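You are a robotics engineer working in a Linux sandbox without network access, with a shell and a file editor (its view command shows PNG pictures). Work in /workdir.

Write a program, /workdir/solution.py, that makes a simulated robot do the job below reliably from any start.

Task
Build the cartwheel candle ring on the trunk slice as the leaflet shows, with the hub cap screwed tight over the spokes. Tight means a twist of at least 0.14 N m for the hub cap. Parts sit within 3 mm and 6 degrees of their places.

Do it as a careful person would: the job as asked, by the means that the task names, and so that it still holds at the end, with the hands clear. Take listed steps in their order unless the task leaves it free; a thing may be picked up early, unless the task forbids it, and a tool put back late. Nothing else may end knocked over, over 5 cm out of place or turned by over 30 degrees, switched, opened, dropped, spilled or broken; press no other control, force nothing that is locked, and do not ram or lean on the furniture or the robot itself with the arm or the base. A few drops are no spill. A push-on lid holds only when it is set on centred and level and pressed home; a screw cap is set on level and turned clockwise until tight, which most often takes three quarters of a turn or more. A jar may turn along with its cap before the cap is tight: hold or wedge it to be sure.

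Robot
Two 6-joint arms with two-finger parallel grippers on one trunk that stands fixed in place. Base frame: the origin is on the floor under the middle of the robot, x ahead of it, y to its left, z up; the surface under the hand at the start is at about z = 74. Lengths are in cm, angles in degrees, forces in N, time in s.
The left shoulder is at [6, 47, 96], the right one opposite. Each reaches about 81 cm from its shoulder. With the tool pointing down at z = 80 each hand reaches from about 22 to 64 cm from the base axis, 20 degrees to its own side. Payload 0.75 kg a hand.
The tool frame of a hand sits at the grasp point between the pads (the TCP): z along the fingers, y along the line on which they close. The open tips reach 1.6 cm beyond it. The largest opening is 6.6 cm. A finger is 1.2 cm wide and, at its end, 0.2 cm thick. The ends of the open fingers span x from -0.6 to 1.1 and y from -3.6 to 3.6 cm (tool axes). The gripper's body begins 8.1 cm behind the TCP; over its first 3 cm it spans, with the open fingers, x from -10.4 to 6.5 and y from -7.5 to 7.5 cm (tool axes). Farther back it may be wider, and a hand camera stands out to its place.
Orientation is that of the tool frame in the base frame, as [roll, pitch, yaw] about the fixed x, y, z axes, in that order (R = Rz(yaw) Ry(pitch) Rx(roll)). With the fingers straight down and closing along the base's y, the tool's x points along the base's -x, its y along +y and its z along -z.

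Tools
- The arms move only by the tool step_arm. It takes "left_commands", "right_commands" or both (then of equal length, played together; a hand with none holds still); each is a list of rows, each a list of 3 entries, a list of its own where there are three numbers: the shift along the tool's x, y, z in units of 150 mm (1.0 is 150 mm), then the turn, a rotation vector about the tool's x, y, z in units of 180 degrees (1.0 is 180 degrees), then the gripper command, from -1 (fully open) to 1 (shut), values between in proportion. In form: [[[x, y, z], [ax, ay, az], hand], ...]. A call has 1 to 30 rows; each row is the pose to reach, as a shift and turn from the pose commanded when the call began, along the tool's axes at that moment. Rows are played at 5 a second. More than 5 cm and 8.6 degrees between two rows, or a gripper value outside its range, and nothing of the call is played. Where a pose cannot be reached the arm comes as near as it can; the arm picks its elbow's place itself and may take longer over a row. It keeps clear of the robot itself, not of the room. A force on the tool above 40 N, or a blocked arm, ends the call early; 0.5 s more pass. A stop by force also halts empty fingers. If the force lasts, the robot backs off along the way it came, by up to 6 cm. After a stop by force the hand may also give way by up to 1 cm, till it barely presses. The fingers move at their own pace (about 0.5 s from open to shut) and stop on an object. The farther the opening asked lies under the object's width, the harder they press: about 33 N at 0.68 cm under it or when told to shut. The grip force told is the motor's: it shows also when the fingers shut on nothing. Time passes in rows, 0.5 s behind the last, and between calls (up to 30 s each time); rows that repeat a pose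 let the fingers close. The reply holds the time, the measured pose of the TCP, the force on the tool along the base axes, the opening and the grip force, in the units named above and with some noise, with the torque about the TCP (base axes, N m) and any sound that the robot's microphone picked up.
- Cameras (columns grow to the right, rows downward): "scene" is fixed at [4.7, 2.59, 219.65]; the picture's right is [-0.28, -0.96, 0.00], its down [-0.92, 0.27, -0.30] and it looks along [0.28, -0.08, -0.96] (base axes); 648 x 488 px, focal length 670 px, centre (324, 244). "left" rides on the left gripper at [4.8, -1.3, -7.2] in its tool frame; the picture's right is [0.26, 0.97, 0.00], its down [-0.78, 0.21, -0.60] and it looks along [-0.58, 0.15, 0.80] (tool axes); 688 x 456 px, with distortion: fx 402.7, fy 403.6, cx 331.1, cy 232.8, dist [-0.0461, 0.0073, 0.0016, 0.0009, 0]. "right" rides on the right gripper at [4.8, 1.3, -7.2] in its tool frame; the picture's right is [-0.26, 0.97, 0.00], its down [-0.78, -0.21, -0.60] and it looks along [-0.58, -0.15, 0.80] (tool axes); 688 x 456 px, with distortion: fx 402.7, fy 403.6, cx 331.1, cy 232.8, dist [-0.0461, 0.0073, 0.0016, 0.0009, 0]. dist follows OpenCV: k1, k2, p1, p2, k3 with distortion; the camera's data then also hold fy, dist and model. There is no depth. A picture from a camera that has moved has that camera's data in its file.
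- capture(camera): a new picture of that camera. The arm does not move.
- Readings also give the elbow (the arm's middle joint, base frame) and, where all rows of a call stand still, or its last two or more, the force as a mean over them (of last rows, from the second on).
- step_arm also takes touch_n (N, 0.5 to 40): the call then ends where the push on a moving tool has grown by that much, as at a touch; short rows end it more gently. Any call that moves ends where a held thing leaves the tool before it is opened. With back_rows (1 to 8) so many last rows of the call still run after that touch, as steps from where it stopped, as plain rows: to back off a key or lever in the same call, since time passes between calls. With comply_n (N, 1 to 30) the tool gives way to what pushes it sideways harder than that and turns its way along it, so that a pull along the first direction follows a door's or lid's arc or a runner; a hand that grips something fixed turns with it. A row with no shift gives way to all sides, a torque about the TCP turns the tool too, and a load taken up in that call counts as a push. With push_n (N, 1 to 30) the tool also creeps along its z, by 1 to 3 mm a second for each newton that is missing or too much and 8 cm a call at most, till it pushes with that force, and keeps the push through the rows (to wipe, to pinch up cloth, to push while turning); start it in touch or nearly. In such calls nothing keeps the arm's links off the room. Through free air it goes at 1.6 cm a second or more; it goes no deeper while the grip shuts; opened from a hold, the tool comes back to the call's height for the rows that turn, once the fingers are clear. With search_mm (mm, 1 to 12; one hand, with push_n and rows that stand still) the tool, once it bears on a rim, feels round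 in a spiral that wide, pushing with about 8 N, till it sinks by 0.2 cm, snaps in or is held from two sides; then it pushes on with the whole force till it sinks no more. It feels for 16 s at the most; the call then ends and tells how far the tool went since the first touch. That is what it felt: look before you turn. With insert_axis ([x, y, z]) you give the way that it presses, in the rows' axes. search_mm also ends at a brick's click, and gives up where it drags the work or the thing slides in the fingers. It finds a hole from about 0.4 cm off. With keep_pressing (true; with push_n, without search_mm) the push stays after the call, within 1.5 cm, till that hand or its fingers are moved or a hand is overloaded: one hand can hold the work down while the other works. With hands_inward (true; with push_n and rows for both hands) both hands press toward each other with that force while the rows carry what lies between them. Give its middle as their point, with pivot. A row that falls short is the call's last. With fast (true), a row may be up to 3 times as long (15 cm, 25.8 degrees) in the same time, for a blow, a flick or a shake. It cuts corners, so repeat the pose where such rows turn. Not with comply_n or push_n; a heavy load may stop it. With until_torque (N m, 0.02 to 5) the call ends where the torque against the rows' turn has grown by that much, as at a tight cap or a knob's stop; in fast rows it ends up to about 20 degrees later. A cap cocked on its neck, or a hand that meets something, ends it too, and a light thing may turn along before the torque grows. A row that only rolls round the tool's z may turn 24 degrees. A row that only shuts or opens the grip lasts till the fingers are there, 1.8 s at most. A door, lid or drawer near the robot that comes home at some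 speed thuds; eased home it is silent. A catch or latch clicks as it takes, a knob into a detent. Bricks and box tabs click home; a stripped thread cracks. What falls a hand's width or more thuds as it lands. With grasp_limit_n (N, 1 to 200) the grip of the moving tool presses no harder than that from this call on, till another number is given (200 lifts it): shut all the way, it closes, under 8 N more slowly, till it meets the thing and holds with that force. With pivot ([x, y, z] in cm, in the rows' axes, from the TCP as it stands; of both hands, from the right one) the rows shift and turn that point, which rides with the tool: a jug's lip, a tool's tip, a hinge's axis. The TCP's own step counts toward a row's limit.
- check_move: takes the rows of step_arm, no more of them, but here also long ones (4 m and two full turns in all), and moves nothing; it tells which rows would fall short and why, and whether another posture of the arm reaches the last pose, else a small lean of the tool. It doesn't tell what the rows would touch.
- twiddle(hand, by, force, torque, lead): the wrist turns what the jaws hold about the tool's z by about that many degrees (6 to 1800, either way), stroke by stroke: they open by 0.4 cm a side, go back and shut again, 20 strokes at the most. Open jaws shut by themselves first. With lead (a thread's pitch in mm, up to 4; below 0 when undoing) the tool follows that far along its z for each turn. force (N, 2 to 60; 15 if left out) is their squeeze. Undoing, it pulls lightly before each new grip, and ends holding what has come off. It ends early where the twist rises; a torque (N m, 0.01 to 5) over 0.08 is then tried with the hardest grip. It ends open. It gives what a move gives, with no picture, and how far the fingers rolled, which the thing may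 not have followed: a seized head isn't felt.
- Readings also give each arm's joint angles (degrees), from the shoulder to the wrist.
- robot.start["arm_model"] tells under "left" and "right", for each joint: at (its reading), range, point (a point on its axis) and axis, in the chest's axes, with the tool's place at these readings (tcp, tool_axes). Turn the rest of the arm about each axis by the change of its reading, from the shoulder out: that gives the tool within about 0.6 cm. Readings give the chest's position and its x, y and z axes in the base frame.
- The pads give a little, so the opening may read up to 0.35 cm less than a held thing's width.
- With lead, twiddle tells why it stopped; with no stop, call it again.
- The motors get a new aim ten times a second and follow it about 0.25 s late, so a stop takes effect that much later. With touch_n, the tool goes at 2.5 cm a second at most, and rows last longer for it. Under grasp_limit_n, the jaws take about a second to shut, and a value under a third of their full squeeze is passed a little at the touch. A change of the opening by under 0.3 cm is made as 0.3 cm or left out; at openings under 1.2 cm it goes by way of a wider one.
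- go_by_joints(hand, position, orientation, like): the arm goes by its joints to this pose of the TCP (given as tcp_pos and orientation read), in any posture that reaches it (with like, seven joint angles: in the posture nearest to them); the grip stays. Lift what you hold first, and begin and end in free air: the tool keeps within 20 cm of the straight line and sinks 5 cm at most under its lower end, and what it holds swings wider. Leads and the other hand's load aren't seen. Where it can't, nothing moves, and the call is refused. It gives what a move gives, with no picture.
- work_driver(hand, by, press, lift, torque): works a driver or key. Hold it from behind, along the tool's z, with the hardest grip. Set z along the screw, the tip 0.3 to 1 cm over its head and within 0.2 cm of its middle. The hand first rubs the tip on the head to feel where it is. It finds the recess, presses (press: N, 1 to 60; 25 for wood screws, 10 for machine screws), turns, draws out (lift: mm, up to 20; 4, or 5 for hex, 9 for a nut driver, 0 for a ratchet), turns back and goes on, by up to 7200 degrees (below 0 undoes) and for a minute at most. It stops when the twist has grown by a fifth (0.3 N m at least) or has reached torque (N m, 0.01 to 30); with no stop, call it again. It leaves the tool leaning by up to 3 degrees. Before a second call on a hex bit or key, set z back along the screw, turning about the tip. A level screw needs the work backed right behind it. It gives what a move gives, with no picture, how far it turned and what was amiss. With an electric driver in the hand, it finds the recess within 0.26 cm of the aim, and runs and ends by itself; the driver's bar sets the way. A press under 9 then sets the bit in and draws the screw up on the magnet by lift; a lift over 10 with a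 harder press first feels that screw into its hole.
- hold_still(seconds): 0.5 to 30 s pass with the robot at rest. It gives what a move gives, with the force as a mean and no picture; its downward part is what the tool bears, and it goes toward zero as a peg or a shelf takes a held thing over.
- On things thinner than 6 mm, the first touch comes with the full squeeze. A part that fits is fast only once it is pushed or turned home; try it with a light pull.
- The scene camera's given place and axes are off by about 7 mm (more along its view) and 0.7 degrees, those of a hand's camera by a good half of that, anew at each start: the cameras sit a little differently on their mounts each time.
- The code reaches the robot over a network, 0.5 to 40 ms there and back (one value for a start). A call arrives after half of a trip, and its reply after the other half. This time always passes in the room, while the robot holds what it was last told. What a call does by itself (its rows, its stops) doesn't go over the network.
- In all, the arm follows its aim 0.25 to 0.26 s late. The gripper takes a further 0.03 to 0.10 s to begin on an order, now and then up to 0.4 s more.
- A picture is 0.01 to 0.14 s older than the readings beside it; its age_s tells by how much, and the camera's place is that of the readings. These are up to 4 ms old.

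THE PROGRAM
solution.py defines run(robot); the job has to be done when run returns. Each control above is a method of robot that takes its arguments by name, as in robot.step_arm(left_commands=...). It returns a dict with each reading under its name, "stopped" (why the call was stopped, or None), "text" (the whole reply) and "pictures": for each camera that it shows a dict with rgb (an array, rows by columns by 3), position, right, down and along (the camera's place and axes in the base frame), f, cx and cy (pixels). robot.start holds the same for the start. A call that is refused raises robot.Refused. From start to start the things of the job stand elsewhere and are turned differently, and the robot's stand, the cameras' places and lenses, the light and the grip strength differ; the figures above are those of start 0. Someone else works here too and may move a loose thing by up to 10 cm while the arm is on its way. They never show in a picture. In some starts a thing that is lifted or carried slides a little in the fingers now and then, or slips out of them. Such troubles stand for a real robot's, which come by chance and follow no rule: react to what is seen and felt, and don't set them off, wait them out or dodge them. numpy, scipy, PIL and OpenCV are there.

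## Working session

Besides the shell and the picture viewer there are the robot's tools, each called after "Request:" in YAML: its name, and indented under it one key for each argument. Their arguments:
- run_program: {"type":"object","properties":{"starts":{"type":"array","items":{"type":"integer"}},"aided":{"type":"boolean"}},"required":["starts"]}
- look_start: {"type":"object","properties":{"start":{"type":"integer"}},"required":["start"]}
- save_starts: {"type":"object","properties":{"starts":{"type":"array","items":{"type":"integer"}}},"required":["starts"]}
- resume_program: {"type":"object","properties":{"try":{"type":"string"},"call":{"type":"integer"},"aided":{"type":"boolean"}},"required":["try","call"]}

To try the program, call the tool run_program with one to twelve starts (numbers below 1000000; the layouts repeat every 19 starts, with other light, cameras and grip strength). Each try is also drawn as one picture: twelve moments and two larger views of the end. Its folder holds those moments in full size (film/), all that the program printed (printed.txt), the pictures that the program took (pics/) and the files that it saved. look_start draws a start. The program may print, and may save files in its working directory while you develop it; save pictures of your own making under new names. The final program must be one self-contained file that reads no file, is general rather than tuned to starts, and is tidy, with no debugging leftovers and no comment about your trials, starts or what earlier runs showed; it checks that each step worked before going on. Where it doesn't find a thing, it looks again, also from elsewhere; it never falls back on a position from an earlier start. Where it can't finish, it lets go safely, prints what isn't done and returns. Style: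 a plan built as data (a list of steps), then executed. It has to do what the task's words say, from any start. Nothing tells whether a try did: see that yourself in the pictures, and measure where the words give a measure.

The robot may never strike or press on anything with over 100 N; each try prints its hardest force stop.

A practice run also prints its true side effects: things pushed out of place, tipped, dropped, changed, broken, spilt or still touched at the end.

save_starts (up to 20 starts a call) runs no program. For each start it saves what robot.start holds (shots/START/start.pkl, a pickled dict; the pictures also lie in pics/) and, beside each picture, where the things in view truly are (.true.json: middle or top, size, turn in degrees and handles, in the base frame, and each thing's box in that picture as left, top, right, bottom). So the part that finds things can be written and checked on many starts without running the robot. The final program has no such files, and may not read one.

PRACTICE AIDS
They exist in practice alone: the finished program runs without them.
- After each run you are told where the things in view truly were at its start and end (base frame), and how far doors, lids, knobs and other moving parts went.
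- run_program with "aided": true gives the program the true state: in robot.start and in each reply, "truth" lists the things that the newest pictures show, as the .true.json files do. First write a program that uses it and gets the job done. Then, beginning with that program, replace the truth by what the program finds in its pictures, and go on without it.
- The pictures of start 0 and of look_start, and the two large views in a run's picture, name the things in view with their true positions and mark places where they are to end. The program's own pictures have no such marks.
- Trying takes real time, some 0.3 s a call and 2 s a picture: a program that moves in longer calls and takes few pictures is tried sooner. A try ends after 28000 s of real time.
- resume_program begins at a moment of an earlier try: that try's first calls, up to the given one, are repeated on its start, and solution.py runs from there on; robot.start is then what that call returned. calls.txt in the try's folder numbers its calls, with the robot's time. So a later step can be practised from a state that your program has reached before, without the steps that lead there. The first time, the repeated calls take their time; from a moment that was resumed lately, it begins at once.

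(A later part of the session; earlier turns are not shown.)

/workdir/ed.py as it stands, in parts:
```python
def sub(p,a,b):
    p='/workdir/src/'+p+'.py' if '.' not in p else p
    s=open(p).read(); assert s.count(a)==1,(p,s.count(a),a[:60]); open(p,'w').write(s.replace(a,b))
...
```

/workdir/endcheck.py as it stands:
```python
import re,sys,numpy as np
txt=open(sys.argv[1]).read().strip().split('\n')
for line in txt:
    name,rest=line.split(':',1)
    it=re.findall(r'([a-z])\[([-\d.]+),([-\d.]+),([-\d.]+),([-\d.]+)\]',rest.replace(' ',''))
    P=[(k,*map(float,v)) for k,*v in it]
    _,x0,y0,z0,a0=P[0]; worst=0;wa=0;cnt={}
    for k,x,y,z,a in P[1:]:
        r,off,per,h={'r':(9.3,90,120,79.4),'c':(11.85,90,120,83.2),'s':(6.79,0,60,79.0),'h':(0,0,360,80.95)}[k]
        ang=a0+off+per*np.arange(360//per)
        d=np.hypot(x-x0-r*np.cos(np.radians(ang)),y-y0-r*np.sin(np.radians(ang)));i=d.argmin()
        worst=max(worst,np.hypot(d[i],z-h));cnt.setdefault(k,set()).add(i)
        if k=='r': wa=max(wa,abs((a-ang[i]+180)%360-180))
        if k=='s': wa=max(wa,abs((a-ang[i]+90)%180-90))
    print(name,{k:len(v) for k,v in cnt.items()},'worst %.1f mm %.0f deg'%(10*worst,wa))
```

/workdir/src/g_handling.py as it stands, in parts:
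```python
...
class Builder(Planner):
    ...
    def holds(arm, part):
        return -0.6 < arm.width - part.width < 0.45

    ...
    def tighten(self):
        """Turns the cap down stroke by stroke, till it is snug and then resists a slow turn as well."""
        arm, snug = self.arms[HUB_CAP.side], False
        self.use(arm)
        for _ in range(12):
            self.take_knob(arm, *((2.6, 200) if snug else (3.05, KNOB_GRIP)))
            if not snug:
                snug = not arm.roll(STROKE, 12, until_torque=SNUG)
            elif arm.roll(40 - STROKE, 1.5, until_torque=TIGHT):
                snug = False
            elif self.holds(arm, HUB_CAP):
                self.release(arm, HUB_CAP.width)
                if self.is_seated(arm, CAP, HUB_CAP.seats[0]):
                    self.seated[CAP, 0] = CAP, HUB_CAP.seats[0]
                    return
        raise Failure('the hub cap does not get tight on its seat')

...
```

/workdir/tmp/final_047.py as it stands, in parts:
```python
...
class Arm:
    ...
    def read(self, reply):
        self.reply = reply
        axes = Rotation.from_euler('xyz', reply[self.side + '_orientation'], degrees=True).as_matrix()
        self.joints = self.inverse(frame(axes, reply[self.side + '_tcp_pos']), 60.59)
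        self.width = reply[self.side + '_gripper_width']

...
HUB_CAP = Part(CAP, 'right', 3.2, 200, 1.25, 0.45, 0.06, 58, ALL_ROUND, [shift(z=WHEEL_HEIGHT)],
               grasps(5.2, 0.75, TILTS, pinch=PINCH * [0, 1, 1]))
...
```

Request:
resume_program:
  try: "047_start3008"
  call: 510
  aided: true

```text
start 3008: the program ran to its end; ended at 867 s after 52 calls; force stops 0; side effects: cartwheel cap is still touched; picture: runs/053_start3008/film.png
truly, at the start (base frame, cm): trunk slice middle [38.6, 5.6, 77.5], turned 179.0 degrees; rim piece middle [29.3, 37.9, 76.0], turned 1.0 degrees; red candle middle [29.4, -13.8, 77.6], turned -164.0 degrees; rim piece middle [40.9, 40.9, 76.0], turned 4.0 degrees; red candle middle [56.5, -28.8, 77.6], turned -34.0 degrees; rim piece middle [56.6, 45.2, 76.0], turned 13.0 degrees; red candle middle [66.3, -32.3, 77.6], turned -46.0 degrees; wheel spoke middle [34.3, -19.9, 74.6], turned -83.0 degrees; wheel spoke middle [26.5, -23.3, 74.6], turned 133.0 degrees; wheel spoke middle [39.1, -43.3, 74.6], turned 7.0 degrees; wheel spoke middle [31.1, -33.9, 74.6], turned -127.0 degrees; wheel spoke middle [63.8, -46.8, 74.6], turned -156.0 degrees; wheel spoke middle [42.5, -20.0, 74.6], turned 65.0 degrees; hub cap middle [50.9, -18.2, 75.3], turned 0.0 degrees; leaflet middle [73.7, 5.1, 87.3], turned -85.0 degrees
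truly, at the end (base frame, cm): trunk slice middle [35.5, -0.9, 77.5], turned -180.0 degrees; rim piece middle [43.6, 3.7, 79.4], turned 30.0 degrees; red candle middle [53.6, -39.2, 77.6], turned 146.0 degrees; rim piece middle [27.5, 3.8, 79.4], turned 150.0 degrees; red candle middle [56.5, -28.8, 77.6], turned -34.0 degrees; rim piece middle [35.5, -10.2, 79.4], turned -90.0 degrees; red candle middle [66.3, -32.3, 77.6], turned -46.0 degrees; wheel spoke middle [32.2, -6.7, 79.0], turned -120.0 degrees; wheel spoke middle [39.0, 5.0, 79.0], turned 60.0 degrees; wheel spoke middle [32.2, 5.0, 79.0], turned 120.0 degrees; wheel spoke middle [28.8, -0.9, 79.0], turned 180.0 degrees; wheel spoke middle [42.4, -0.9, 79.0], turned -180.0 degrees; wheel spoke middle [38.9, -6.7, 79.0], turned 120.0 degrees; hub cap middle [35.5, -0.9, 80.9], turned 31.0 degrees; leaflet middle [73.7, 5.1, 87.3], turned -85.0 degrees
60 roll 59.5 tz 0.03 w 3.13 [(136.0, 81.0)] 
120 roll 119.5 tz 0.07 w 3.13 [(76.0, 81.0)] 
130 roll 129.4 tz 0.0 w 3.13 [(66.0, 81.0)] 
140 roll 139.0 tz 0.04 w 3.13 [(57.0, 81.0)] 
143 roll 142.0 tz 0.1 w 3.11 [(55.0, 81.0)] 
146 roll 144.9 tz 0.16 w 3.11 [(52.0, 81.0)] 
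149 roll 147.9 tz 0.03 w 3.11 [(51.0, 81.0)] 
152 roll 150.7 tz 0.06 w 3.1 [(51.0, 81.0)] 
155 roll 153.7 tz 0.13 w 3.1 [(51.0, 81.0)] 
158 roll 156.3 tz 0.16 w 3.1 [(49.0, 81.0)] 
161 roll 159.4 tz 0.22 w 3.1 [(46.0, 81.0)] 
164 roll 162.1 tz 0.27 w 3.1 [(44.0, 81.0)] 
167 roll 165.1 tz 0.26 w 3.1 [(41.0, 81.0)] 
170 roll 168.1 tz 0.3 w 3.1 [(39.0, 81.0)] 
173 roll 170.9 tz 0.28 w 3.1 [(36.0, 81.0)] 
176 roll 173.9 tz 0.24 w 3.1 [(34.0, 81.0)] 
179 roll 176.7 tz 0.32 w 3.1 [(31.0, 80.9)] 
182 roll 179.2 tz 0.43 w 3.11 [(31.0, 80.9)] 
185 roll 182.5 tz 0.39 w 3.13 [(31.0, 80.9)] 
188 roll 185.5 tz 0.42 w 3.13 [(31.0, 80.9)] 
191 roll 189.8 tz 0.13 w 3.13 [(31.0, 80.9)] 
194 roll 192.6 tz 0.13 w 3.1 [(31.0, 80.9)] 
197 roll 196.1 tz -0.05 w 3.1 [(31.0, 80.9)] 
200 roll 198.7 tz 0.09 w 3.1 [(31.0, 80.9)] 
203 roll 201.3 tz 0.17 w 3.1 [(31.0, 80.9)] 
206 roll 204.0 tz 0.26 w 3.1 [(31.0, 80.9)]
```

```bash
cd /workdir; cat > solution.py <<'E'
def run(robot):
    s = robot.start
    print(s['stopped'], {k[6:]: v for k, v in s.items() if k.startswith('right_')})
    robot.capture(camera='right')
E
```

```text
(no output)
```

Request:
resume_program:
  try: "047_start3010"
  call: 429

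```text
start 3010: the program ran to its end; ended at 711 s after 1 calls; force stops 0; side effects: none; picture: runs/054_start3010/film.png
truly, at the start (base frame, cm): trunk slice middle [44.1, 3.9, 77.5], turned 5.0 degrees; rim piece middle [28.3, 39.5, 76.0], turned 176.0 degrees; red candle middle [23.4, -33.5, 77.6], turned 128.0 degrees; rim piece middle [40.1, 38.9, 76.0], turned 3.0 degrees; red candle middle [53.6, -41.6, 77.6], turned -41.0 degrees; rim piece middle [52.3, 43.7, 76.0], turned 172.0 degrees; red candle middle [37.6, -35.7, 77.6], turned -152.0 degrees; wheel spoke middle [23.4, -21.8, 74.6], turned 79.0 degrees; wheel spoke middle [28.4, -28.9, 74.6], turned -105.0 degrees; wheel spoke middle [43.7, -23.6, 74.6], turned -101.0 degrees; wheel spoke middle [29.8, -41.4, 74.6], turned -116.0 degrees; wheel spoke middle [51.4, -28.7, 74.6], turned -125.0 degrees; wheel spoke middle [69.0, -37.1, 74.6], turned 149.0 degrees; hub cap middle [64.4, -24.0, 75.3], turned 13.0 degrees; leaflet middle [73.7, 6.9, 87.3], turned -88.0 degrees
truly, at the end (base frame, cm): trunk slice middle [37.1, -1.8, 77.5], turned 0.0 degrees; rim piece middle [45.2, -6.4, 79.4], turned -30.0 degrees; red candle middle [46.5, -28.5, 77.6], turned 108.0 degrees; rim piece middle [29.0, -6.4, 79.4], turned -150.0 degrees; red candle middle [53.6, -41.6, 77.6], turned -41.0 degrees; rim piece middle [37.1, 7.5, 79.4], turned 90.0 degrees; red candle middle [37.6, -35.7, 77.6], turned -152.0 degrees; wheel spoke middle [23.5, -21.8, 74.6], turned 79.0 degrees; wheel spoke middle [33.7, 4.1, 79.0], turned -60.0 degrees; wheel spoke middle [33.7, -7.6, 79.0], turned -120.0 degrees; wheel spoke middle [30.3, -1.8, 79.0], turned 180.0 degrees; wheel spoke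 middle [40.4, 4.1, 79.0], turned -120.0 degrees; wheel spoke middle [43.8, -1.8, 79.0], turned -179.0 degrees; hub cap middle [64.4, -24.0, 75.3], turned 13.0 degrees
None {'tcp_pos': [24.51, -20.09, 75.71], 'orientation': [-177.7, -33.6, 124.9], 'contact_force': [3.5, 3.4, 13.4], 'torque': [-0.12, 0.44, 0.16], 'gripper_width': 4.92, 'grip_force': 0.0, 'joint angles': [35.7, 27.8, 0.0, 128.3, 56.6, 41.7, 40.8], 'elbow': [21.6, -35.78, 119.81]}
```

Request:
resume_program:
  try: "047_start3010"
  call: 430

```text
start 3010: the program ran to its end; ended at 712 s after 1 calls; force stops 1, the hardest at 40 N; side effects: none; picture: runs/055_start3010/film.png
truly, at the start (base frame, cm): trunk slice middle [44.1, 3.9, 77.5], turned 5.0 degrees; rim piece middle [28.3, 39.5, 76.0], turned 176.0 degrees; red candle middle [23.4, -33.5, 77.6], turned 128.0 degrees; rim piece middle [40.1, 38.9, 76.0], turned 3.0 degrees; red candle middle [53.6, -41.6, 77.6], turned -41.0 degrees; rim piece middle [52.3, 43.7, 76.0], turned 172.0 degrees; red candle middle [37.6, -35.7, 77.6], turned -152.0 degrees; wheel spoke middle [23.4, -21.8, 74.6], turned 79.0 degrees; wheel spoke middle [28.4, -28.9, 74.6], turned -105.0 degrees; wheel spoke middle [43.7, -23.6, 74.6], turned -101.0 degrees; wheel spoke middle [29.8, -41.4, 74.6], turned -116.0 degrees; wheel spoke middle [51.4, -28.7, 74.6], turned -125.0 degrees; wheel spoke middle [69.0, -37.1, 74.6], turned 149.0 degrees; hub cap middle [64.4, -24.0, 75.3], turned 13.0 degrees; leaflet middle [73.7, 6.9, 87.3], turned -88.0 degrees
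truly, at the end (base frame, cm): trunk slice middle [37.1, -1.8, 77.5], turned 0.0 degrees; rim piece middle [45.2, -6.4, 79.4], turned -30.0 degrees; red candle middle [46.5, -28.5, 77.6], turned 108.0 degrees; rim piece middle [29.0, -6.4, 79.4], turned -150.0 degrees; red candle middle [53.6, -41.6, 77.6], turned -41.0 degrees; rim piece middle [37.1, 7.5, 79.4], turned 90.0 degrees; red candle middle [37.6, -35.7, 77.6], turned -152.0 degrees; wheel spoke middle [25.0, -21.3, 74.6], turned 128.0 degrees; wheel spoke middle [33.7, 4.1, 79.0], turned -60.0 degrees; wheel spoke middle [33.7, -7.6, 79.0], turned -120.0 degrees; wheel spoke middle [30.3, -1.8, 79.0], turned 180.0 degrees; wheel spoke middle [40.4, 4.1, 79.0], turned -120.0 degrees; wheel spoke middle [43.8, -1.8, 79.0], turned -179.0 degrees; hub cap middle [64.4, -24.0, 75.3], turned 13.0 degrees
stopped in row 1 (right hand): the force on the tool passed its limit at 40 N (the readings are from after the stop); the commanded pose is now the measured one {'tcp_pos': [24.24, -20.23, 75.72], 'orientation': [-177.2, -33.7, 124.9], 'contact_force': [-4.6, -2.7, 1.7], 'mean force': [3.46, 2.35, 16.18], 'torque': [0.01, -0.14, -0.08], 'gripper_width': 1.12, 'grip_force': 15.7, 'joint angles': [35.7, 27.7, 0.0, 128.7, 56.4, 41.9, 40.9], 'elbow': [21.6, -35.79, 119.8]}
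```

```bash
cd /workdir && python3 - <<'E'
from ed import sub
sub('src/g_handling.py',"            elif self.holds(arm, HUB_CAP):\n","            elif 'torque' in arm.stop and self.holds(arm, HUB_CAP):\n")
E
python3 build.py final && diff solution.py tmp/final_047.py; python3 -c "import ast;ast.parse(open('solution.py').read())" && cp solution.py tmp/final_056.py && wc -l solution.py
```

```text
1871c1871
<             elif 'torque' in arm.stop and self.holds(arm, HUB_CAP):
---
>             elif self.holds(arm, HUB_CAP):
1933 solution.py
```

Request:
run_program:
  starts: [3014,3015,3016,3017,3018,3019,3020,3021,3022,3023,3024,3025]

```text
start 3014: the program ran to its end; ended at 1193 s after 725 calls; force stops 0; side effects: none; picture: runs/056_start3014/film.png
truly, at the start (base frame, cm): trunk slice middle [49.5, 4.7, 77.5], turned -95.0 degrees; rim piece middle [32.1, 35.9, 76.0], turned 0.0 degrees; red candle middle [57.1, -48.4, 77.6], turned -122.0 degrees; rim piece middle [46.2, 37.0, 76.0], turned -8.0 degrees; red candle middle [42.3, -23.8, 77.6], turned -153.0 degrees; rim piece middle [59.2, 39.5, 76.0], turned -173.0 degrees; red candle middle [40.0, -16.1, 77.6], turned -91.0 degrees; wheel spoke middle [34.5, -35.6, 74.6], turned 115.0 degrees; wheel spoke middle [46.1, -35.4, 74.6], turned 1.0 degrees; wheel spoke middle [68.5, -27.2, 74.6], turned 9.0 degrees; wheel spoke middle [42.5, -43.1, 74.6], turned 128.0 degrees; wheel spoke middle [55.2, -23.8, 74.6], turned 54.0 degrees; hub cap middle [69.1, -39.8, 75.3], turned -141.0 degrees
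truly, at the end (base frame, cm): trunk slice middle [39.5, -3.1, 77.5], turned -93.0 degrees; rim piece middle [34.6, -10.9, 79.4], turned -123.0 degrees; red candle middle [34.1, 7.4, 83.2], turned -50.0 degrees; rim piece middle [48.9, -3.5, 79.4], turned -3.0 degrees; red candle middle [33.2, -13.1, 83.2], turned -126.0 degrees; rim piece middle [35.2, 5.2, 79.4], turned 117.0 degrees; red candle middle [51.4, -3.6, 83.2], turned -88.0 degrees; wheel spoke middle [33.6, -6.2, 79.0], turned 28.0 degrees; wheel spoke middle [45.2, -6.8, 79.0], turned 148.0 degrees; wheel spoke middle [45.6, 0.1, 79.0], turned 28.0 degrees; wheel spoke middle [39.8, 3.7, 79.0], turned 88.0 degrees; wheel spoke middle [33.8, 0.6, 79.0], turned -33.0 degrees; wheel spoke middle [39.3, -9.8, 79.0], turned 87.0 degrees; hub cap middle [39.5, -3.1, 80.9], turned -82.0 degrees
fit rim piece 2 of 3: the rim piece does not go into its seat
fit rim piece 3 of 3: the rim piece has been moved
the candle ring is built

start 3015: the program ran to its end; ended at 894 s after 566 calls; force stops 0; side effects: none; picture: runs/056_start3015/film.png
truly, at the start (base frame, cm): trunk slice middle [49.4, 3.7, 77.5], turned -77.0 degrees; rim piece middle [31.8, 40.3, 76.0], turned -1.0 degrees; red candle middle [43.5, -21.6, 77.6], turned 159.0 degrees; rim piece middle [45.4, 36.6, 76.0], turned -1.0 degrees; red candle middle [52.0, -18.3, 77.6], turned 24.0 degrees; rim piece middle [60.1, 41.9, 76.0], turned -172.0 degrees; red candle middle [29.9, -38.2, 77.6], turned -124.0 degrees; wheel spoke middle [31.3, -30.0, 74.6], turned -84.0 degrees; wheel spoke middle [53.9, -25.5, 74.6], turned 30.0 degrees; wheel spoke middle [43.1, -32.2, 74.6], turned 61.0 degrees; wheel spoke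 middle [27.8, -15.7, 74.6], turned 90.0 degrees; wheel spoke middle [56.4, -37.8, 74.6], turned 169.0 degrees; wheel spoke middle [67.1, -22.7, 74.6], turned -171.0 degrees; hub cap middle [42.0, -44.9, 75.3], turned -22.0 degrees
truly, at the end (base frame, cm): trunk slice middle [40.4, -2.7, 77.5], turned -83.0 degrees; rim piece middle [49.7, -1.6, 79.4], turned 7.0 degrees; red candle middle [33.4, 6.8, 83.2], turned -165.0 degrees; rim piece middle [36.8, -11.2, 79.4], turned -113.0 degrees; red candle middle [35.9, -13.5, 83.2], turned 45.0 degrees; rim piece middle [34.8, 4.8, 79.4], turned 127.0 degrees; red candle middle [52.2, -1.3, 83.2], turned 122.0 degrees; wheel spoke middle [34.2, 0.0, 79.0], turned 157.0 degrees; wheel spoke middle [45.8, 1.4, 79.0], turned 37.0 degrees; wheel spoke middle [41.2, -9.4, 79.0], turned 97.0 degrees; wheel spoke middle [35.0, -6.7, 79.0], turned 37.0 degrees; wheel spoke middle [46.7, -5.3, 79.0], turned 157.0 degrees; wheel spoke middle [39.6, 4.1, 79.0], turned -83.0 degrees; hub cap middle [40.4, -2.7, 81.0], turned 42.0 degrees
fit rim piece 2 of 3: the rim piece has been moved
fit hub cap 1 of 1: the right arm was stopped: stopped in row 7 (right hand): the held thing left the tool; the commanded pose is now the measured one
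the candle ring is built

start 3016: the program ran to its end; ended at 1084 s after 683 calls; force stops 0; side effects: none; picture: runs/056_start3016/film.png
truly, at the start (base frame, cm): trunk slice middle [54.8, 6.2, 77.5], turned -88.0 degrees; rim piece middle [39.2, 37.9, 76.0], turned 11.0 degrees; red candle middle [34.6, -8.3, 77.6], turned 145.0 degrees; rim piece middle [52.8, 37.2, 76.0], turned -4.0 degrees; red candle middle [36.9, -16.1, 77.6], turned 86.0 degrees; rim piece middle [66.3, 36.3, 76.0], turned 170.0 degrees; red candle middle [43.8, -39.1, 77.6], turned -113.0 degrees; wheel spoke middle [34.1, 2.4, 74.6], turned 84.0 degrees; wheel spoke middle [44.7, -20.6, 74.6], turned 79.0 degrees; wheel spoke middle [47.1, -31.5, 74.6], turned 147.0 degrees; wheel spoke middle [39.0, -46.8, 74.6], turned -135.0 degrees; wheel spoke middle [54.6, -17.4, 74.6], turned -87.0 degrees; wheel spoke middle [35.5, -28.6, 74.6], turned -79.0 degrees; hub cap middle [57.8, -37.4, 75.3], turned -101.0 degrees
truly, at the end (base frame, cm): trunk slice middle [41.3, -4.1, 77.5], turned -80.0 degrees; rim piece middle [50.4, -2.5, 79.4], turned 10.0 degrees; red candle middle [52.9, -2.0, 83.2], turned 176.0 degrees; rim piece middle [38.1, -12.8, 79.4], turned -110.0 degrees; red candle middle [37.3, -15.1, 83.2], turned 89.0 degrees; rim piece middle [35.3, 3.1, 79.4], turned 130.0 degrees; red candle middle [33.8, 5.1, 83.2], turned -73.0 degrees; wheel spoke middle [46.5, 0.3, 79.0], turned 40.0 degrees; wheel spoke middle [36.1, -8.4, 79.0], turned 40.0 degrees; wheel spoke middle [47.7, -6.4, 79.0], turned 160.0 degrees; wheel spoke middle [40.1, 2.7, 79.0], turned -80.0 degrees; wheel spoke middle [42.4, -10.7, 79.0], turned -80.0 degrees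; wheel spoke middle [35.0, -1.7, 79.0], turned 160.0 degrees; hub cap middle [41.3, -4.1, 81.0], turned -56.0 degrees
the candle ring is built

start 3017: the program ran to its end; ended at 1040 s after 654 calls; force stops 0; side effects: none; picture: runs/056_start3017/film.png
truly, at the start (base frame, cm): trunk slice middle [45.0, 5.3, 77.5], turned -91.0 degrees; rim piece middle [27.1, 40.2, 76.0], turned -4.0 degrees; red candle middle [23.8, 5.6, 77.6], turned -152.0 degrees; rim piece middle [40.1, 34.3, 76.0], turned 4.0 degrees; red candle middle [45.7, -15.3, 77.6], turned -70.0 degrees; rim piece middle [56.0, 38.0, 76.0], turned -14.0 degrees; red candle middle [60.2, -15.1, 77.6], turned -111.0 degrees; wheel spoke middle [46.6, -38.4, 74.6], turned 170.0 degrees; wheel spoke middle [31.1, -48.3, 74.6], turned -132.0 degrees; wheel spoke middle [53.5, -20.1, 74.6], turned 1.0 degrees; wheel spoke middle [29.1, -17.0, 74.6], turned -167.0 degrees; wheel spoke middle [39.0, -29.3, 74.6], turned 2.0 degrees; wheel spoke middle [68.3, -24.8, 74.6], turned -165.0 degrees; hub cap middle [26.8, -32.0, 75.3], turned 15.0 degrees; leaflet middle [74.9, 5.0, 87.3], turned -90.0 degrees
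truly, at the end (base frame, cm): trunk slice middle [35.5, 0.6, 77.5], turned -97.0 degrees; rim piece middle [44.8, -0.5, 79.4], turned -7.0 degrees; red candle middle [30.8, 11.4, 83.2], turned -118.0 degrees; rim piece middle [31.8, 9.1, 79.4], turned 114.0 degrees; red candle middle [47.3, -0.7, 83.2], turned -76.0 degrees; rim piece middle [30.0, -6.9, 79.4], turned -127.0 degrees; red candle middle [28.5, -8.8, 83.2], turned -88.0 degrees; wheel spoke middle [41.7, 3.3, 79.0], turned -157.0 degrees; wheel spoke middle [41.0, -3.4, 79.0], turned -36.0 degrees; wheel spoke middle [29.3, -2.1, 79.0], turned 24.0 degrees; wheel spoke middle [34.8, -6.1, 79.0], turned -97.0 degrees; wheel spoke middle [30.1, 4.6, 79.0], turned 144.0 degrees; wheel spoke middle [36.3, 7.3, 79.0], turned -96.0 degrees; hub cap middle [35.5, 0.6, 80.9], turned 21.0 degrees
the candle ring is built

start 3018: the program ran to its end; ended at 1001 s after 633 calls; force stops 0; side effects: none; picture: runs/056_start3018/film.png
truly, at the start (base frame, cm): trunk slice middle [47.1, 1.9, 77.5], turned -91.0 degrees; rim piece middle [27.8, 34.7, 76.0], turned -3.0 degrees; red candle middle [38.3, -49.7, 77.6], turned 178.0 degrees; rim piece middle [39.2, 33.1, 76.0], turned 0.0 degrees; red candle middle [37.0, -19.4, 77.6], turned 83.0 degrees; rim piece middle [52.0, 32.4, 76.0], turned 9.0 degrees; red candle middle [74.0, -23.8, 77.6], turned 145.0 degrees; wheel spoke middle [29.1, -35.6, 74.6], turned -84.0 degrees; wheel spoke middle [25.8, -19.5, 74.6], turned 74.0 degrees; wheel spoke middle [32.1, -53.7, 74.6], turned -127.0 degrees; wheel spoke middle [57.4, -27.4, 74.6], turned -66.0 degrees; wheel spoke middle [40.7, -35.3, 74.6], turned 2.0 degrees;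 wheel spoke middle [56.8, -49.5, 74.6], turned 101.0 degrees; hub cap middle [60.2, -39.6, 75.3], turned -172.0 degrees; leaflet middle [75.3, 1.4, 87.3], turned -89.0 degrees
truly, at the end (base frame, cm): trunk slice middle [37.6, -2.0, 77.5], turned -97.0 degrees; rim piece middle [46.8, -3.2, 79.4], turned -7.0 degrees; red candle middle [33.1, 8.9, 83.2], turned -54.0 degrees; rim piece middle [34.0, 6.6, 79.4], turned 113.0 degrees; red candle middle [30.4, -11.5, 83.2], turned 110.0 degrees; rim piece middle [31.9, -9.4, 79.4], turned -127.0 degrees; red candle middle [49.3, -3.4, 83.2], turned 94.0 degrees; wheel spoke middle [43.0, -6.1, 79.0], turned 143.0 degrees; wheel spoke middle [43.8, 0.7, 79.0], turned -157.0 degrees; wheel spoke middle [38.5, 4.8, 79.0], turned -97.0 degrees; wheel spoke middle [36.7, -8.8, 79.0], turned 83.0 degrees; wheel spoke middle [31.4, -4.6, 79.0], turned 23.0 degrees; wheel spoke middle [32.2, 2.2, 79.0], turned -38.0 degrees; hub cap middle [37.6, -2.0, 81.0], turned -122.0 degrees
fit rim piece 3 of 3: the left arm was stopped: stopped in row 6 (left hand): the held thing left the tool; the commanded pose is now the measured one
fit spoke 5 of 6: the right arm was stopped: stopped in row 7 (right hand): the held thing left the tool; the commanded pose is now the measured one
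the candle ring is built

start 3019: the program ran to its end; ended at 1076 s after 656 calls; force stops 0; side effects: none; picture: runs/056_start3019/film.png
truly, at the start (base frame, cm): trunk slice middle [60.1, -6.6, 77.5], turned -85.0 degrees; rim piece middle [42.5, 25.8, 76.0], turned -4.0 degrees; red candle middle [43.3, -42.6, 77.6], turned 123.0 degrees; rim piece middle [56.3, 27.4, 76.0], turned 14.0 degrees; red candle middle [37.9, -47.0, 77.6], turned 130.0 degrees; rim piece middle [71.9, 29.6, 76.0], turned -171.0 degrees; red candle middle [38.9, -13.2, 77.6], turned 62.0 degrees; wheel spoke middle [61.9, -40.0, 74.6], turned 5.0 degrees; wheel spoke middle [41.3, -32.3, 74.6], turned 169.0 degrees; wheel spoke middle [42.4, -28.1, 74.6], turned -6.0 degrees; wheel spoke middle [69.3, -30.5, 74.6], turned -58.0 degrees; wheel spoke middle [59.1, -32.3, 74.6], turned -159.0 degrees; wheel spoke middle [50.2, -49.3, 74.6], turned -72.0 degrees; hub cap middle [74.9, -49.6, 75.3], turned 99.0 degrees
truly, at the end (base frame, cm): trunk slice middle [43.7, -4.9, 77.5], turned -93.0 degrees; rim piece middle [52.9, -5.4, 79.4], turned -3.0 degrees; red candle middle [37.2, -14.8, 83.2], turned 165.0 degrees; rim piece middle [38.6, -12.6, 79.4], turned -123.0 degrees; red candle middle [38.4, 5.7, 83.2], turned 37.0 degrees; rim piece middle [39.5, 3.5, 79.4], turned 117.0 degrees; red candle middle [55.4, -5.5, 83.2], turned -143.0 degrees; wheel spoke middle [49.7, -1.8, 79.0], turned 27.0 degrees; wheel spoke middle [49.4, -8.6, 79.0], turned 147.0 degrees; wheel spoke middle [37.7, -7.9, 79.0], turned 27.0 degrees; wheel spoke middle [44.1, 2.0, 79.0], turned 87.0 degrees; wheel spoke middle [43.3, -11.6, 79.0], turned -93.0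 degrees; wheel spoke middle [38.1, -1.1, 79.0], turned -33.0 degrees; hub cap middle [43.7, -4.9, 80.9], turned -50.0 degrees
the candle ring is built

start 3020: the program ran to its end; ended at 816 s after 511 calls; force stops 0; side effects: none; picture: runs/056_start3020/film.png
truly, at the start (base frame, cm): trunk slice middle [46.1, 5.3, 77.5], turned -86.0 degrees; rim piece middle [27.0, 38.6, 76.0], turned 8.0 degrees; red candle middle [25.8, -13.5, 77.6], turned -130.0 degrees; rim piece middle [39.3, 37.0, 76.0], turned 5.0 degrees; red candle middle [53.6, -26.1, 77.6], turned 109.0 degrees; rim piece middle [60.3, 44.0, 76.0], turned -24.0 degrees; red candle middle [42.8, -34.0, 77.6], turned -16.0 degrees; wheel spoke middle [56.7, -15.9, 74.6], turned -169.0 degrees; wheel spoke middle [31.4, -37.7, 74.6], turned -144.0 degrees; wheel spoke middle [35.8, -17.1, 74.6], turned 132.0 degrees; wheel spoke middle [46.8, -17.8, 74.6], turned -108.0 degrees; wheel spoke middle [24.7, -25.3, 74.6], turned -53.0 degrees; wheel spoke middle [62.4, -26.1, 74.6], turned -157.0 degrees; hub cap middle [33.0, -28.1, 75.3], turned -169.0 degrees
truly, at the end (base frame, cm): trunk slice middle [40.6, -1.2, 77.5], turned -88.0 degrees; rim piece middle [49.9, -0.9, 79.4], turned 2.0 degrees; red candle middle [35.0, -11.7, 83.2], turned -158.0 degrees; rim piece middle [35.7, 6.7, 79.4], turned 122.0 degrees; red candle middle [34.4, 8.9, 83.2], turned 156.0 degrees; rim piece middle [36.2, -9.4, 79.4], turned -118.0 degrees; red candle middle [52.5, -0.8, 83.2], turned 168.0 degrees; wheel spoke middle [46.6, -4.4, 79.0], turned 152.0 degrees; wheel spoke middle [40.4, 5.6, 79.0], turned 92.0 degrees; wheel spoke middle [40.8, -7.9, 79.0], turned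 -88.0 degrees; wheel spoke middle [34.8, -4.7, 79.0], turned -148.0 degrees; wheel spoke middle [46.4, 2.4, 79.0], turned -148.0 degrees; wheel spoke middle [34.6, 2.0, 79.0], turned 151.0 degrees; hub cap middle [40.6, -1.2, 80.9], turned -149.0 degrees
the candle ring is built

start 3021: the program ran to its end; ended at 1021 s after 632 calls; force stops 0; side effects: none; picture: runs/056_start3021/film.png
truly, at the start (base frame, cm): trunk slice middle [44.0, -5.4, 77.5], turned 1.0 degrees; rim piece middle [28.2, 26.9, 76.0], turned -4.0 degrees; red candle middle [50.1, -55.9, 77.6], turned -132.0 degrees; rim piece middle [39.5, 25.2, 76.0], turned 0.0 degrees; red candle middle [39.6, -50.1, 77.6], turned -131.0 degrees; rim piece middle [54.8, 24.3, 76.0], turned 11.0 degrees; red candle middle [55.0, -26.7, 77.6], turned -114.0 degrees; wheel spoke middle [25.6, -27.0, 74.6], turned -175.0 degrees; wheel spoke middle [42.2, -30.7, 74.6], turned 91.0 degrees; wheel spoke middle [35.1, -36.8, 74.6], turned -110.0 degrees; wheel spoke middle [48.6, -34.7, 74.6], turned -112.0 degrees; wheel spoke middle [27.2, -39.5, 74.6], turned 55.0 degrees; wheel spoke middle [63.7, -47.2, 74.6], turned -1.0 degrees; hub cap middle [67.6, -37.3, 75.3], turned 157.0 degrees
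truly, at the end (base frame, cm): trunk slice middle [37.8, -1.5, 77.5], turned 7.0 degrees; rim piece middle [30.4, -7.1, 79.4], turned -143.0 degrees; red candle middle [36.5, 10.3, 83.2], turned -97.0 degrees; rim piece middle [36.8, 7.8, 79.4], turned 97.0 degrees; red candle middle [48.7, -6.3, 83.2], turned -81.0 degrees; rim piece middle [46.4, -5.2, 79.4], turned -23.0 degrees; red candle middle [28.3, -8.6, 83.2], turned -63.0 degrees; wheel spoke middle [44.6, -0.7, 79.0], turned 6.0 degrees; wheel spoke middle [35.1, -7.7, 79.0], turned 67.0 degrees; wheel spoke middle [33.8, 4.0, 79.0], turned -54.0 degrees; wheel spoke middle [31.1, -2.3, 79.0], turned -173.0 degrees; wheel spoke middle [41.9, -6.9, 79.0], turned 127.0 degrees; wheel spoke middle [40.5, 4.8, 79.0], turned 67.0 degrees; hub cap middle [37.8, -1.5, 81.0], turned -165.0 degrees
fit spoke 3 of 6: the spoke has slipped too far to reach its seat
the candle ring is built

start 3022: the program ran to its end; ended at 1135 s after 723 calls; force stops 0; side effects: none; picture: runs/056_start3022/film.png
truly, at the start (base frame, cm): trunk slice middle [44.7, 0.2, 77.5], turned -95.0 degrees; rim piece middle [32.5, 35.3, 76.0], turned -2.0 degrees; red candle middle [48.5, -40.5, 77.6], turned -50.0 degrees; rim piece middle [46.2, 34.1, 76.0], turned -6.0 degrees; red candle middle [40.7, -39.5, 77.6], turned -70.0 degrees; rim piece middle [62.9, 33.3, 76.0], turned -174.0 degrees; red candle middle [58.5, -26.6, 77.6], turned -63.0 degrees; wheel spoke middle [33.8, -22.1, 74.6], turned 143.0 degrees; wheel spoke middle [49.3, -48.9, 74.6], turned 73.0 degrees; wheel spoke middle [67.1, -21.5, 74.6], turned -94.0 degrees; wheel spoke middle [72.6, -32.5, 74.6], turned 65.0 degrees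; wheel spoke middle [32.6, -46.6, 74.6], turned -134.0 degrees; wheel spoke middle [38.5, -33.3, 74.6], turned -2.0 degrees; hub cap middle [60.3, -47.1, 75.3], turned 169.0 degrees
truly, at the end (base frame, cm): trunk slice middle [41.1, -3.5, 77.5], turned -90.0 degrees; rim piece middle [50.4, -3.5, 79.4], turned 0.0 degrees; red candle middle [35.3, 6.8, 83.2], turned -36.0 degrees; rim piece middle [36.5, -11.6, 79.4], turned -120.0 degrees; red candle middle [52.8, -3.4, 83.2], turned 125.0 degrees; rim piece middle [36.5, 4.6, 79.4], turned 120.0 degrees; red candle middle [35.2, -13.7, 83.2], turned -33.0 degrees; wheel spoke middle [35.3, -6.9, 79.0], turned -150.0 degrees; wheel spoke middle [47.0, -6.8, 79.0], turned -30.0 degrees; wheel spoke middle [41.1, 3.3, 79.0], turned -90.0 degrees; wheel spoke middle [46.9, 0.0, 79.0], turned 30.0 degrees; wheel spoke middle [35.3, -0.1, 79.0], turned 150.0 degrees; wheel spoke middle [41.1, -10.2, 79.0], turned 90.0 degrees; hub cap middle [41.1, -3.5, 81.0], turned -158.0 degrees
fit spoke 5 of 6: the spoke has slipped too far to reach its seat
fit spoke 5 of 6: the spoke does not go into its seat
the candle ring is built

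start 3023: the program ran to its end; ended at 884 s after 571 calls; force stops 0; side effects: none; picture: runs/056_start3023/film.png
truly, at the start (base frame, cm): trunk slice middle [38.0, 6.3, 77.5], turned 178.0 degrees; rim piece middle [27.4, 41.2, 76.0], turned -176.0 degrees; red candle middle [26.6, -20.2, 77.6], turned 134.0 degrees; rim piece middle [38.5, 39.5, 76.0], turned -3.0 degrees; red candle middle [51.0, -33.3, 77.6], turned -99.0 degrees; rim piece middle [53.8, 36.2, 76.0], turned -19.0 degrees; red candle middle [34.1, -28.7, 77.6], turned 142.0 degrees; wheel spoke middle [39.5, -13.8, 74.6], turned 9.0 degrees; wheel spoke middle [40.6, -36.2, 74.6], turned -168.0 degrees; wheel spoke middle [52.3, -14.7, 74.6], turned 151.0 degrees; wheel spoke middle [62.8, -37.7, 74.6], turned -122.0 degrees; wheel spoke middle [41.1, -23.7, 74.6], turned -16.0 degrees; wheel spoke middle [54.3, -28.4, 74.6], turned 168.0 degrees; hub cap middle [27.5, -46.0, 75.3], turned 6.0 degrees
truly, at the end (base frame, cm): trunk slice middle [35.5, 0.0, 77.5], turned 180.0 degrees; rim piece middle [27.5, 4.8, 79.4], turned 150.0 degrees; red candle middle [35.5, -11.8, 83.2], turned 133.0 degrees; rim piece middle [35.5, -9.3, 79.4], turned -91.0 degrees; red candle middle [45.9, 5.9, 83.2], turned -24.0 degrees; rim piece middle [43.6, 4.7, 79.4], turned 30.0 degrees; red candle middle [25.3, 6.0, 83.2], turned -173.0 degrees; wheel spoke middle [32.1, -5.8, 79.0], turned 60.0 degrees; wheel spoke middle [42.3, 0.0, 79.0], turned 180.0 degrees; wheel spoke middle [28.8, 0.1, 79.0], turned 179.0 degrees; wheel spoke middle [38.9, -5.8, 79.0], turned -61.0 degrees; wheel spoke middle [39.0, 5.9, 79.0], turned 60.0 degrees; wheel spoke middle [32.2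, 6.0, 79.0], turned 120.0 degrees; hub cap middle [35.5, 0.0, 81.0], turned 74.0 degrees
fit rim piece 2 of 3: the rim piece has been moved
fit spoke 4 of 6: the spoke is not to be made out in the fingers
the candle ring is built

start 3024: the program ran to its end; ended at 1051 s after 629 calls; force stops 0; side effects: none; picture: runs/056_start3024/film.png
truly, at the start (base frame, cm): trunk slice middle [49.3, -9.6, 77.5], turned -92.0 degrees; rim piece middle [33.6, 20.8, 76.0], turned 0.0 degrees; red candle middle [27.8, -15.4, 77.6], turned -78.0 degrees; rim piece middle [46.9, 26.3, 76.0], turned 0.0 degrees; red candle middle [45.9, -56.6, 77.6], turned -62.0 degrees; rim piece middle [62.7, 28.4, 76.0], turned 7.0 degrees; red candle middle [40.4, -35.8, 77.6], turned -159.0 degrees; wheel spoke middle [45.5, -29.9, 74.6], turned -161.0 degrees; wheel spoke middle [36.5, -57.9, 74.6], turned 76.0 degrees; wheel spoke middle [47.2, -40.2, 74.6], turned 117.0 degrees; wheel spoke middle [32.5, -35.6, 74.6], turned -108.0 degrees; wheel spoke middle [59.7, -29.2, 74.6], turned -10.0 degrees; wheel spoke middle [55.3, -54.2, 74.6], turned -82.0 degrees; hub cap middle [71.4, -37.5, 75.3], turned -140.0 degrees
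truly, at the end (base frame, cm): trunk slice middle [42.1, -4.9, 77.5], turned -83.0 degrees; rim piece middle [36.6, 2.6, 79.4], turned 127.0 degrees; red candle middle [53.8, -3.6, 83.2], turned -141.0 degrees; rim piece middle [38.4, -13.4, 79.4], turned -114.0 degrees; red candle middle [35.1, 4.7, 83.2], turned 19.0 degrees; rim piece middle [51.3, -3.9, 79.4], turned 6.0 degrees; red candle middle [37.4, -15.7, 83.2], turned -138.0 degrees; wheel spoke middle [36.7, -8.9, 79.0], turned -143.0 degrees; wheel spoke middle [41.4, 1.9, 79.0], turned -83.0 degrees; wheel spoke middle [48.2, -7.6, 79.0], turned 156.0 degrees; wheel spoke middle [42.9, -11.6, 79.0], turned -84.0 degrees; wheel spoke middle [47.5, -0.9, 79.0], turned 37.0 degrees; wheel spoke middle [36.0, -2.1, 79.0], turned -24.0 degrees; hub cap middle [42.1, -4.9, 81.0], turned 76.0 degrees
the candle ring is built

start 3025: the program ran to its end; ended at 1033 s after 637 calls; force stops 0; side effects: none; picture: runs/056_start3025/film.png
truly, at the start (base frame, cm): trunk slice middle [52.4, 5.6, 77.5], turned -93.0 degrees; rim piece middle [34.1, 35.4, 76.0], turned 3.0 degrees; red candle middle [48.4, -34.1, 77.6], turned -173.0 degrees; rim piece middle [44.6, 39.3, 76.0], turned -2.0 degrees; red candle middle [51.0, -24.5, 77.6], turned -125.0 degrees; rim piece middle [65.9, 40.5, 76.0], turned -25.0 degrees; red candle middle [67.0, -40.3, 77.6], turned 67.0 degrees; wheel spoke middle [30.5, -7.1, 74.6], turned 103.0 degrees; wheel spoke middle [37.8, -18.7, 74.6], turned -79.0 degrees; wheel spoke middle [36.6, -33.8, 74.6], turned -33.0 degrees; wheel spoke middle [28.8, -26.9, 74.6], turned 102.0 degrees; wheel spoke middle [44.3, -17.7, 74.6], turned -126.0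 degrees; wheel spoke middle [58.0, -18.5, 74.6], turned -99.0 degrees; hub cap middle [56.4, -37.4, 75.3], turned -85.0 degrees
truly, at the end (base frame, cm): trunk slice middle [41.4, -1.8, 77.5], turned -89.0 degrees; rim piece middle [36.7, 6.2, 79.4], turned 121.0 degrees; red candle middle [35.5, 8.5, 83.2], turned -98.0 degrees; rim piece middle [50.8, -1.7, 79.4], turned 1.0 degrees; red candle middle [35.7, -12.0, 83.2], turned -95.0 degrees; rim piece middle [36.9, -9.9, 79.4], turned -119.0 degrees; red candle middle [53.3, -1.6, 83.2], turned 113.0 degrees; wheel spoke middle [35.6, -5.2, 79.0], turned 30.0 degrees; wheel spoke middle [35.6, 1.5, 79.0], turned -30.0 degrees; wheel spoke middle [41.4, 5.0, 79.0], turned 91.0 degrees; wheel spoke middle [41.6, -8.5, 79.0], turned -89.0 degrees; hub cap middle [41.4, -1.8, 80.9], turned -35.0 degrees
the candle ring is built
```

```bash
cd /workdir; cat > tmp/end056.txt <<'E'
3014: t[39.5,-3.1,77.5,-93] r[34.6,-10.9,79.4,-123] c[34.1,7.4,83.2,0] r[48.9,-3.5,79.4,-3] c[33.2,-13.1,83.2,0] r[35.2,5.2,79.4,117] c[51.4,-3.6,83.2,0] s[33.6,-6.2,79.0,28] s[45.2,-6.8,79.0,148] s[45.6,0.1,79.0,28] s[39.8,3.7,79.0,88] s[33.8,0.6,79.0,-33] s[39.3,-9.8,79.0,87] h[39.5,-3.1,80.9,0]
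3015: t[40.4,-2.7,77.5,-83] r[49.7,-1.6,79.4,7] c[33.4,6.8,83.2,0] r[36.8,-11.2,79.4,-113] c[35.9,-13.5,83.2,0] r[34.8,4.8,79.4,127] c[52.2,-1.3,83.2,0] s[34.2,0.0,79.0,157] s[45.8,1.4,79.0,37] s[41.2,-9.4,79.0,97] s[35.0,-6.7,79.0,37] s[46.7,-5.3,79.0,157] s[39.6,4.1,79.0,-83] h[40.4,-2.7,81.0,0]
3016: t[41.3,-4.1,77.5,-80] r[50.4,-2.5,79.4,10] c[52.9,-2.0,83.2,0] r[38.1,-12.8,79.4,-110] c[37.3,-15.1,83.2,0] r[35.3,3.1,79.4,130] c[33.8,5.1,83.2,0] s[46.5,0.3,79.0,40] s[36.1,-8.4,79.0,40] s[47.7,-6.4,79.0,160] s[40.1,2.7,79.0,-80] s[42.4,-10.7,79.0,-80] s[35.0,-1.7,79.0,160] h[41.3,-4.1,81.0,0]
3017: t[35.5,0.6,77.5,-97] r[44.8,-0.5,79.4,-7] c[30.8,11.4,83.2,0] r[31.8,9.1,79.4,114] c[47.3,-0.7,83.2,0] r[30.0,-6.9,79.4,-127] c[28.5,-8.8,83.2,0] s[41.7,3.3,79.0,-157] s[41.0,-3.4,79.0,-36] s[29.3,-2.1,79.0,24] s[34.8,-6.1,79.0,-97] s[30.1,4.6,79.0,144] s[36.3,7.3,79.0,-96] h[35.5,0.6,80.9,0]
3018: t[37.6,-2.0,77.5,-97] r[46.8,-3.2,79.4,-7] c[33.1,8.9,83.2,0] r[34.0,6.6,79.4,113] c[30.4,-11.5,83.2,0] r[31.9,-9.4,79.4,-127] c[49.3,-3.4,83.2,0] s[43.0,-6.1,79.0,143] s[43.8,0.7,79.0,-157] s[38.5,4.8,79.0,-97] s[36.7,-8.8,79.0,83] s[31.4,-4.6,79.0,23] s[32.2,2.2,79.0,-38] h[37.6,-2.0,81.0,0]
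3019: t[43.7,-4.9,77.5,-93] r[52.9,-5.4,79.4,-3] c[37.2,-14.8,83.2,0] r[38.6,-12.6,79.4,-123] c[38.4,5.7,83.2,0] r[39.5,3.5,79.4,117] c[55.4,-5.5,83.2,0] s[49.7,-1.8,79.0,27] s[49.4,-8.6,79.0,147] s[37.7,-7.9,79.0,27] s[44.1,2.0,79.0,87] s[43.3,-11.6,79.0,-93] s[38.1,-1.1,79.0,-33] h[43.7,-4.9,80.9,0]
3020: t[40.6,-1.2,77.5,-88] r[49.9,-0.9,79.4,2] c[35.0,-11.7,83.2,0] r[35.7,6.7,79.4,122] c[34.4,8.9,83.2,0] r[36.2,-9.4,79.4,-118] c[52.5,-0.8,83.2,0] s[46.6,-4.4,79.0,152] s[40.4,5.6,79.0,92] s[40.8,-7.9,79.0,-88] s[34.8,-4.7,79.0,-148] s[46.4,2.4,79.0,-148] s[34.6,2.0,79.0,151] h[40.6,-1.2,80.9,0]
3021: t[37.8,-1.5,77.5,7] r[30.4,-7.1,79.4,-143] c[36.5,10.3,83.2,0] r[36.8,7.8,79.4,97] c[48.7,-6.3,83.2,0] r[46.4,-5.2,79.4,-23] c[28.3,-8.6,83.2,0] s[44.6,-0.7,79.0,6] s[35.1,-7.7,79.0,67] s[33.8,4.0,79.0,-54] s[31.1,-2.3,79.0,-173] s[41.9,-6.9,79.0,127] s[40.5,4.8,79.0,67] h[37.8,-1.5,81.0,0]
3022: t[41.1,-3.5,77.5,-90] r[50.4,-3.5,79.4,0] c[35.3,6.8,83.2,0] r[36.5,-11.6,79.4,-120] c[52.8,-3.4,83.2,0] r[36.5,4.6,79.4,120] c[35.2,-13.7,83.2,0] s[35.3,-6.9,79.0,-150] s[47.0,-6.8,79.0,-30] s[41.1,3.3,79.0,-90] s[46.9,0.0,79.0,30] s[35.3,-0.1,79.0,150] s[41.1,-10.2,79.0,90] h[41.1,-3.5,81.0,0]
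3023: t[35.5,0.0,77.5,180] r[27.5,4.8,79.4,150] c[35.5,-11.8,83.2,0] r[35.5,-9.3,79.4,-91] c[45.9,5.9,83.2,0] r[43.6,4.7,79.4,30] c[25.3,6.0,83.2,0] s[32.1,-5.8,79.0,60] s[42.3,0.0,79.0,180] s[28.8,0.1,79.0,179] s[38.9,-5.8,79.0,-61] s[39.0,5.9,79.0,60] s[32.2,6.0,79.0,120] h[35.5,0.0,81.0,0]
3024: t[42.1,-4.9,77.5,-83] r[36.6,2.6,79.4,127] c[53.8,-3.6,83.2,0] r[38.4,-13.4,79.4,-114] c[35.1,4.7,83.2,0] r[51.3,-3.9,79.4,6] c[37.4,-15.7,83.2,0] s[36.7,-8.9,79.0,-143] s[41.4,1.9,79.0,-83] s[48.2,-7.6,79.0,156] s[42.9,-11.6,79.0,-84] s[47.5,-0.9,79.0,37] s[36.0,-2.1,79.0,-24] h[42.1,-4.9,81.0,0]
3025: t[41.4,-1.8,77.5,-89] r[36.7,6.2,79.4,121] c[35.5,8.5,83.2,0] r[50.8,-1.7,79.4,1] c[35.7,-12.0,83.2,0] r[36.9,-9.9,79.4,-119] c[53.3,-1.6,83.2,0] s[35.6,-5.2,79.0,30] s[35.6,1.5,79.0,-30] s[41.4,5.0,79.0,91] s[41.6,-8.5,79.0,-89] h[41.4,-1.8,80.9,0]
E
python3 endcheck.py tmp/end056.txt; for s in $(seq 3014 3025); do echo $s $(grep go_by runs/056_start$s/calls.txt | awk 'NR>2{printf "%s@%s ",$1,$2}'); done
python3 - <<'E'
from PIL import Image
import glob
fs=sorted(glob.glob('runs/056_start3025/pics/*_right.png'),key=lambda f:int(f.split('/')[-1].split('_')[0]))[-4:]
im=Image.new('RGB',(688*2,456*2))
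for i,f in enumerate(fs): im.paste(Image.open(f),(688*(i%2),456*(i//2)))
im.save('tmp/a.png')
im=Image.new('RGB',(400*4,300*3))
for i,s in enumerate(range(3014,3026)):
    im.paste(Image.open(sorted(glob.glob(f'runs/056_start{s}/film/*.png'))[-1]).convert('RGB').resize((400,300)),(400*(i%4),300*(i//4)))
im.save('tmp/b.png')
E
cmp solution.py runs/056_start3025/solution.py && echo same
```

```text
3014 {'r': 3, 'c': 3, 's': 6, 'h': 1} worst 1.8 mm 1 deg
3015 {'r': 3, 'c': 3, 's': 6, 'h': 1} worst 1.7 mm 0 deg
3016 {'r': 3, 'c': 3, 's': 6, 'h': 1} worst 1.7 mm 0 deg
3017 {'r': 3, 'c': 3, 's': 6, 'h': 1} worst 1.5 mm 1 deg
3018 {'r': 3, 'c': 3, 's': 6, 'h': 1} worst 1.3 mm 1 deg
3019 {'r': 3, 'c': 3, 's': 6, 'h': 1} worst 1.4 mm 0 deg
3020 {'r': 3, 'c': 3, 's': 6, 'h': 1} worst 1.1 mm 1 deg
3021 {'r': 3, 'c': 3, 's': 6, 'h': 1} worst 1.7 mm 1 deg
3022 {'r': 3, 'c': 3, 's': 6, 'h': 1} worst 1.8 mm 0 deg
3023 {'r': 3, 'c': 3, 's': 6, 'h': 1} worst 1.6 mm 1 deg
3024 {'r': 3, 'c': 3, 's': 6, 'h': 1} worst 2.1 mm 1 deg
3025 {'r': 3, 'c': 3, 's': 4, 'h': 1} worst 2.5 mm 1 deg
3014 639@1066.1 648@1080.7
3015 408@632.7 478@770.2 487@784.7
3016 588@940.0 597@953.6
3017 544@864.4 553@878.1
3018 136@186.8 178@258.2 382@578.0 535@855.5 544@867.8
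3019 115@165.1 562@935.9 571@948.5
3020 416@670.9 425@687.1
3021 540@878.0 549@890.9
3022 629@995.0 638@1007.7
3023 477@753.8 486@767.0
3024 192@306.8 528@889.6 537@901.9 627@1047.1
3025 542@895.4 551@907.7
same
```

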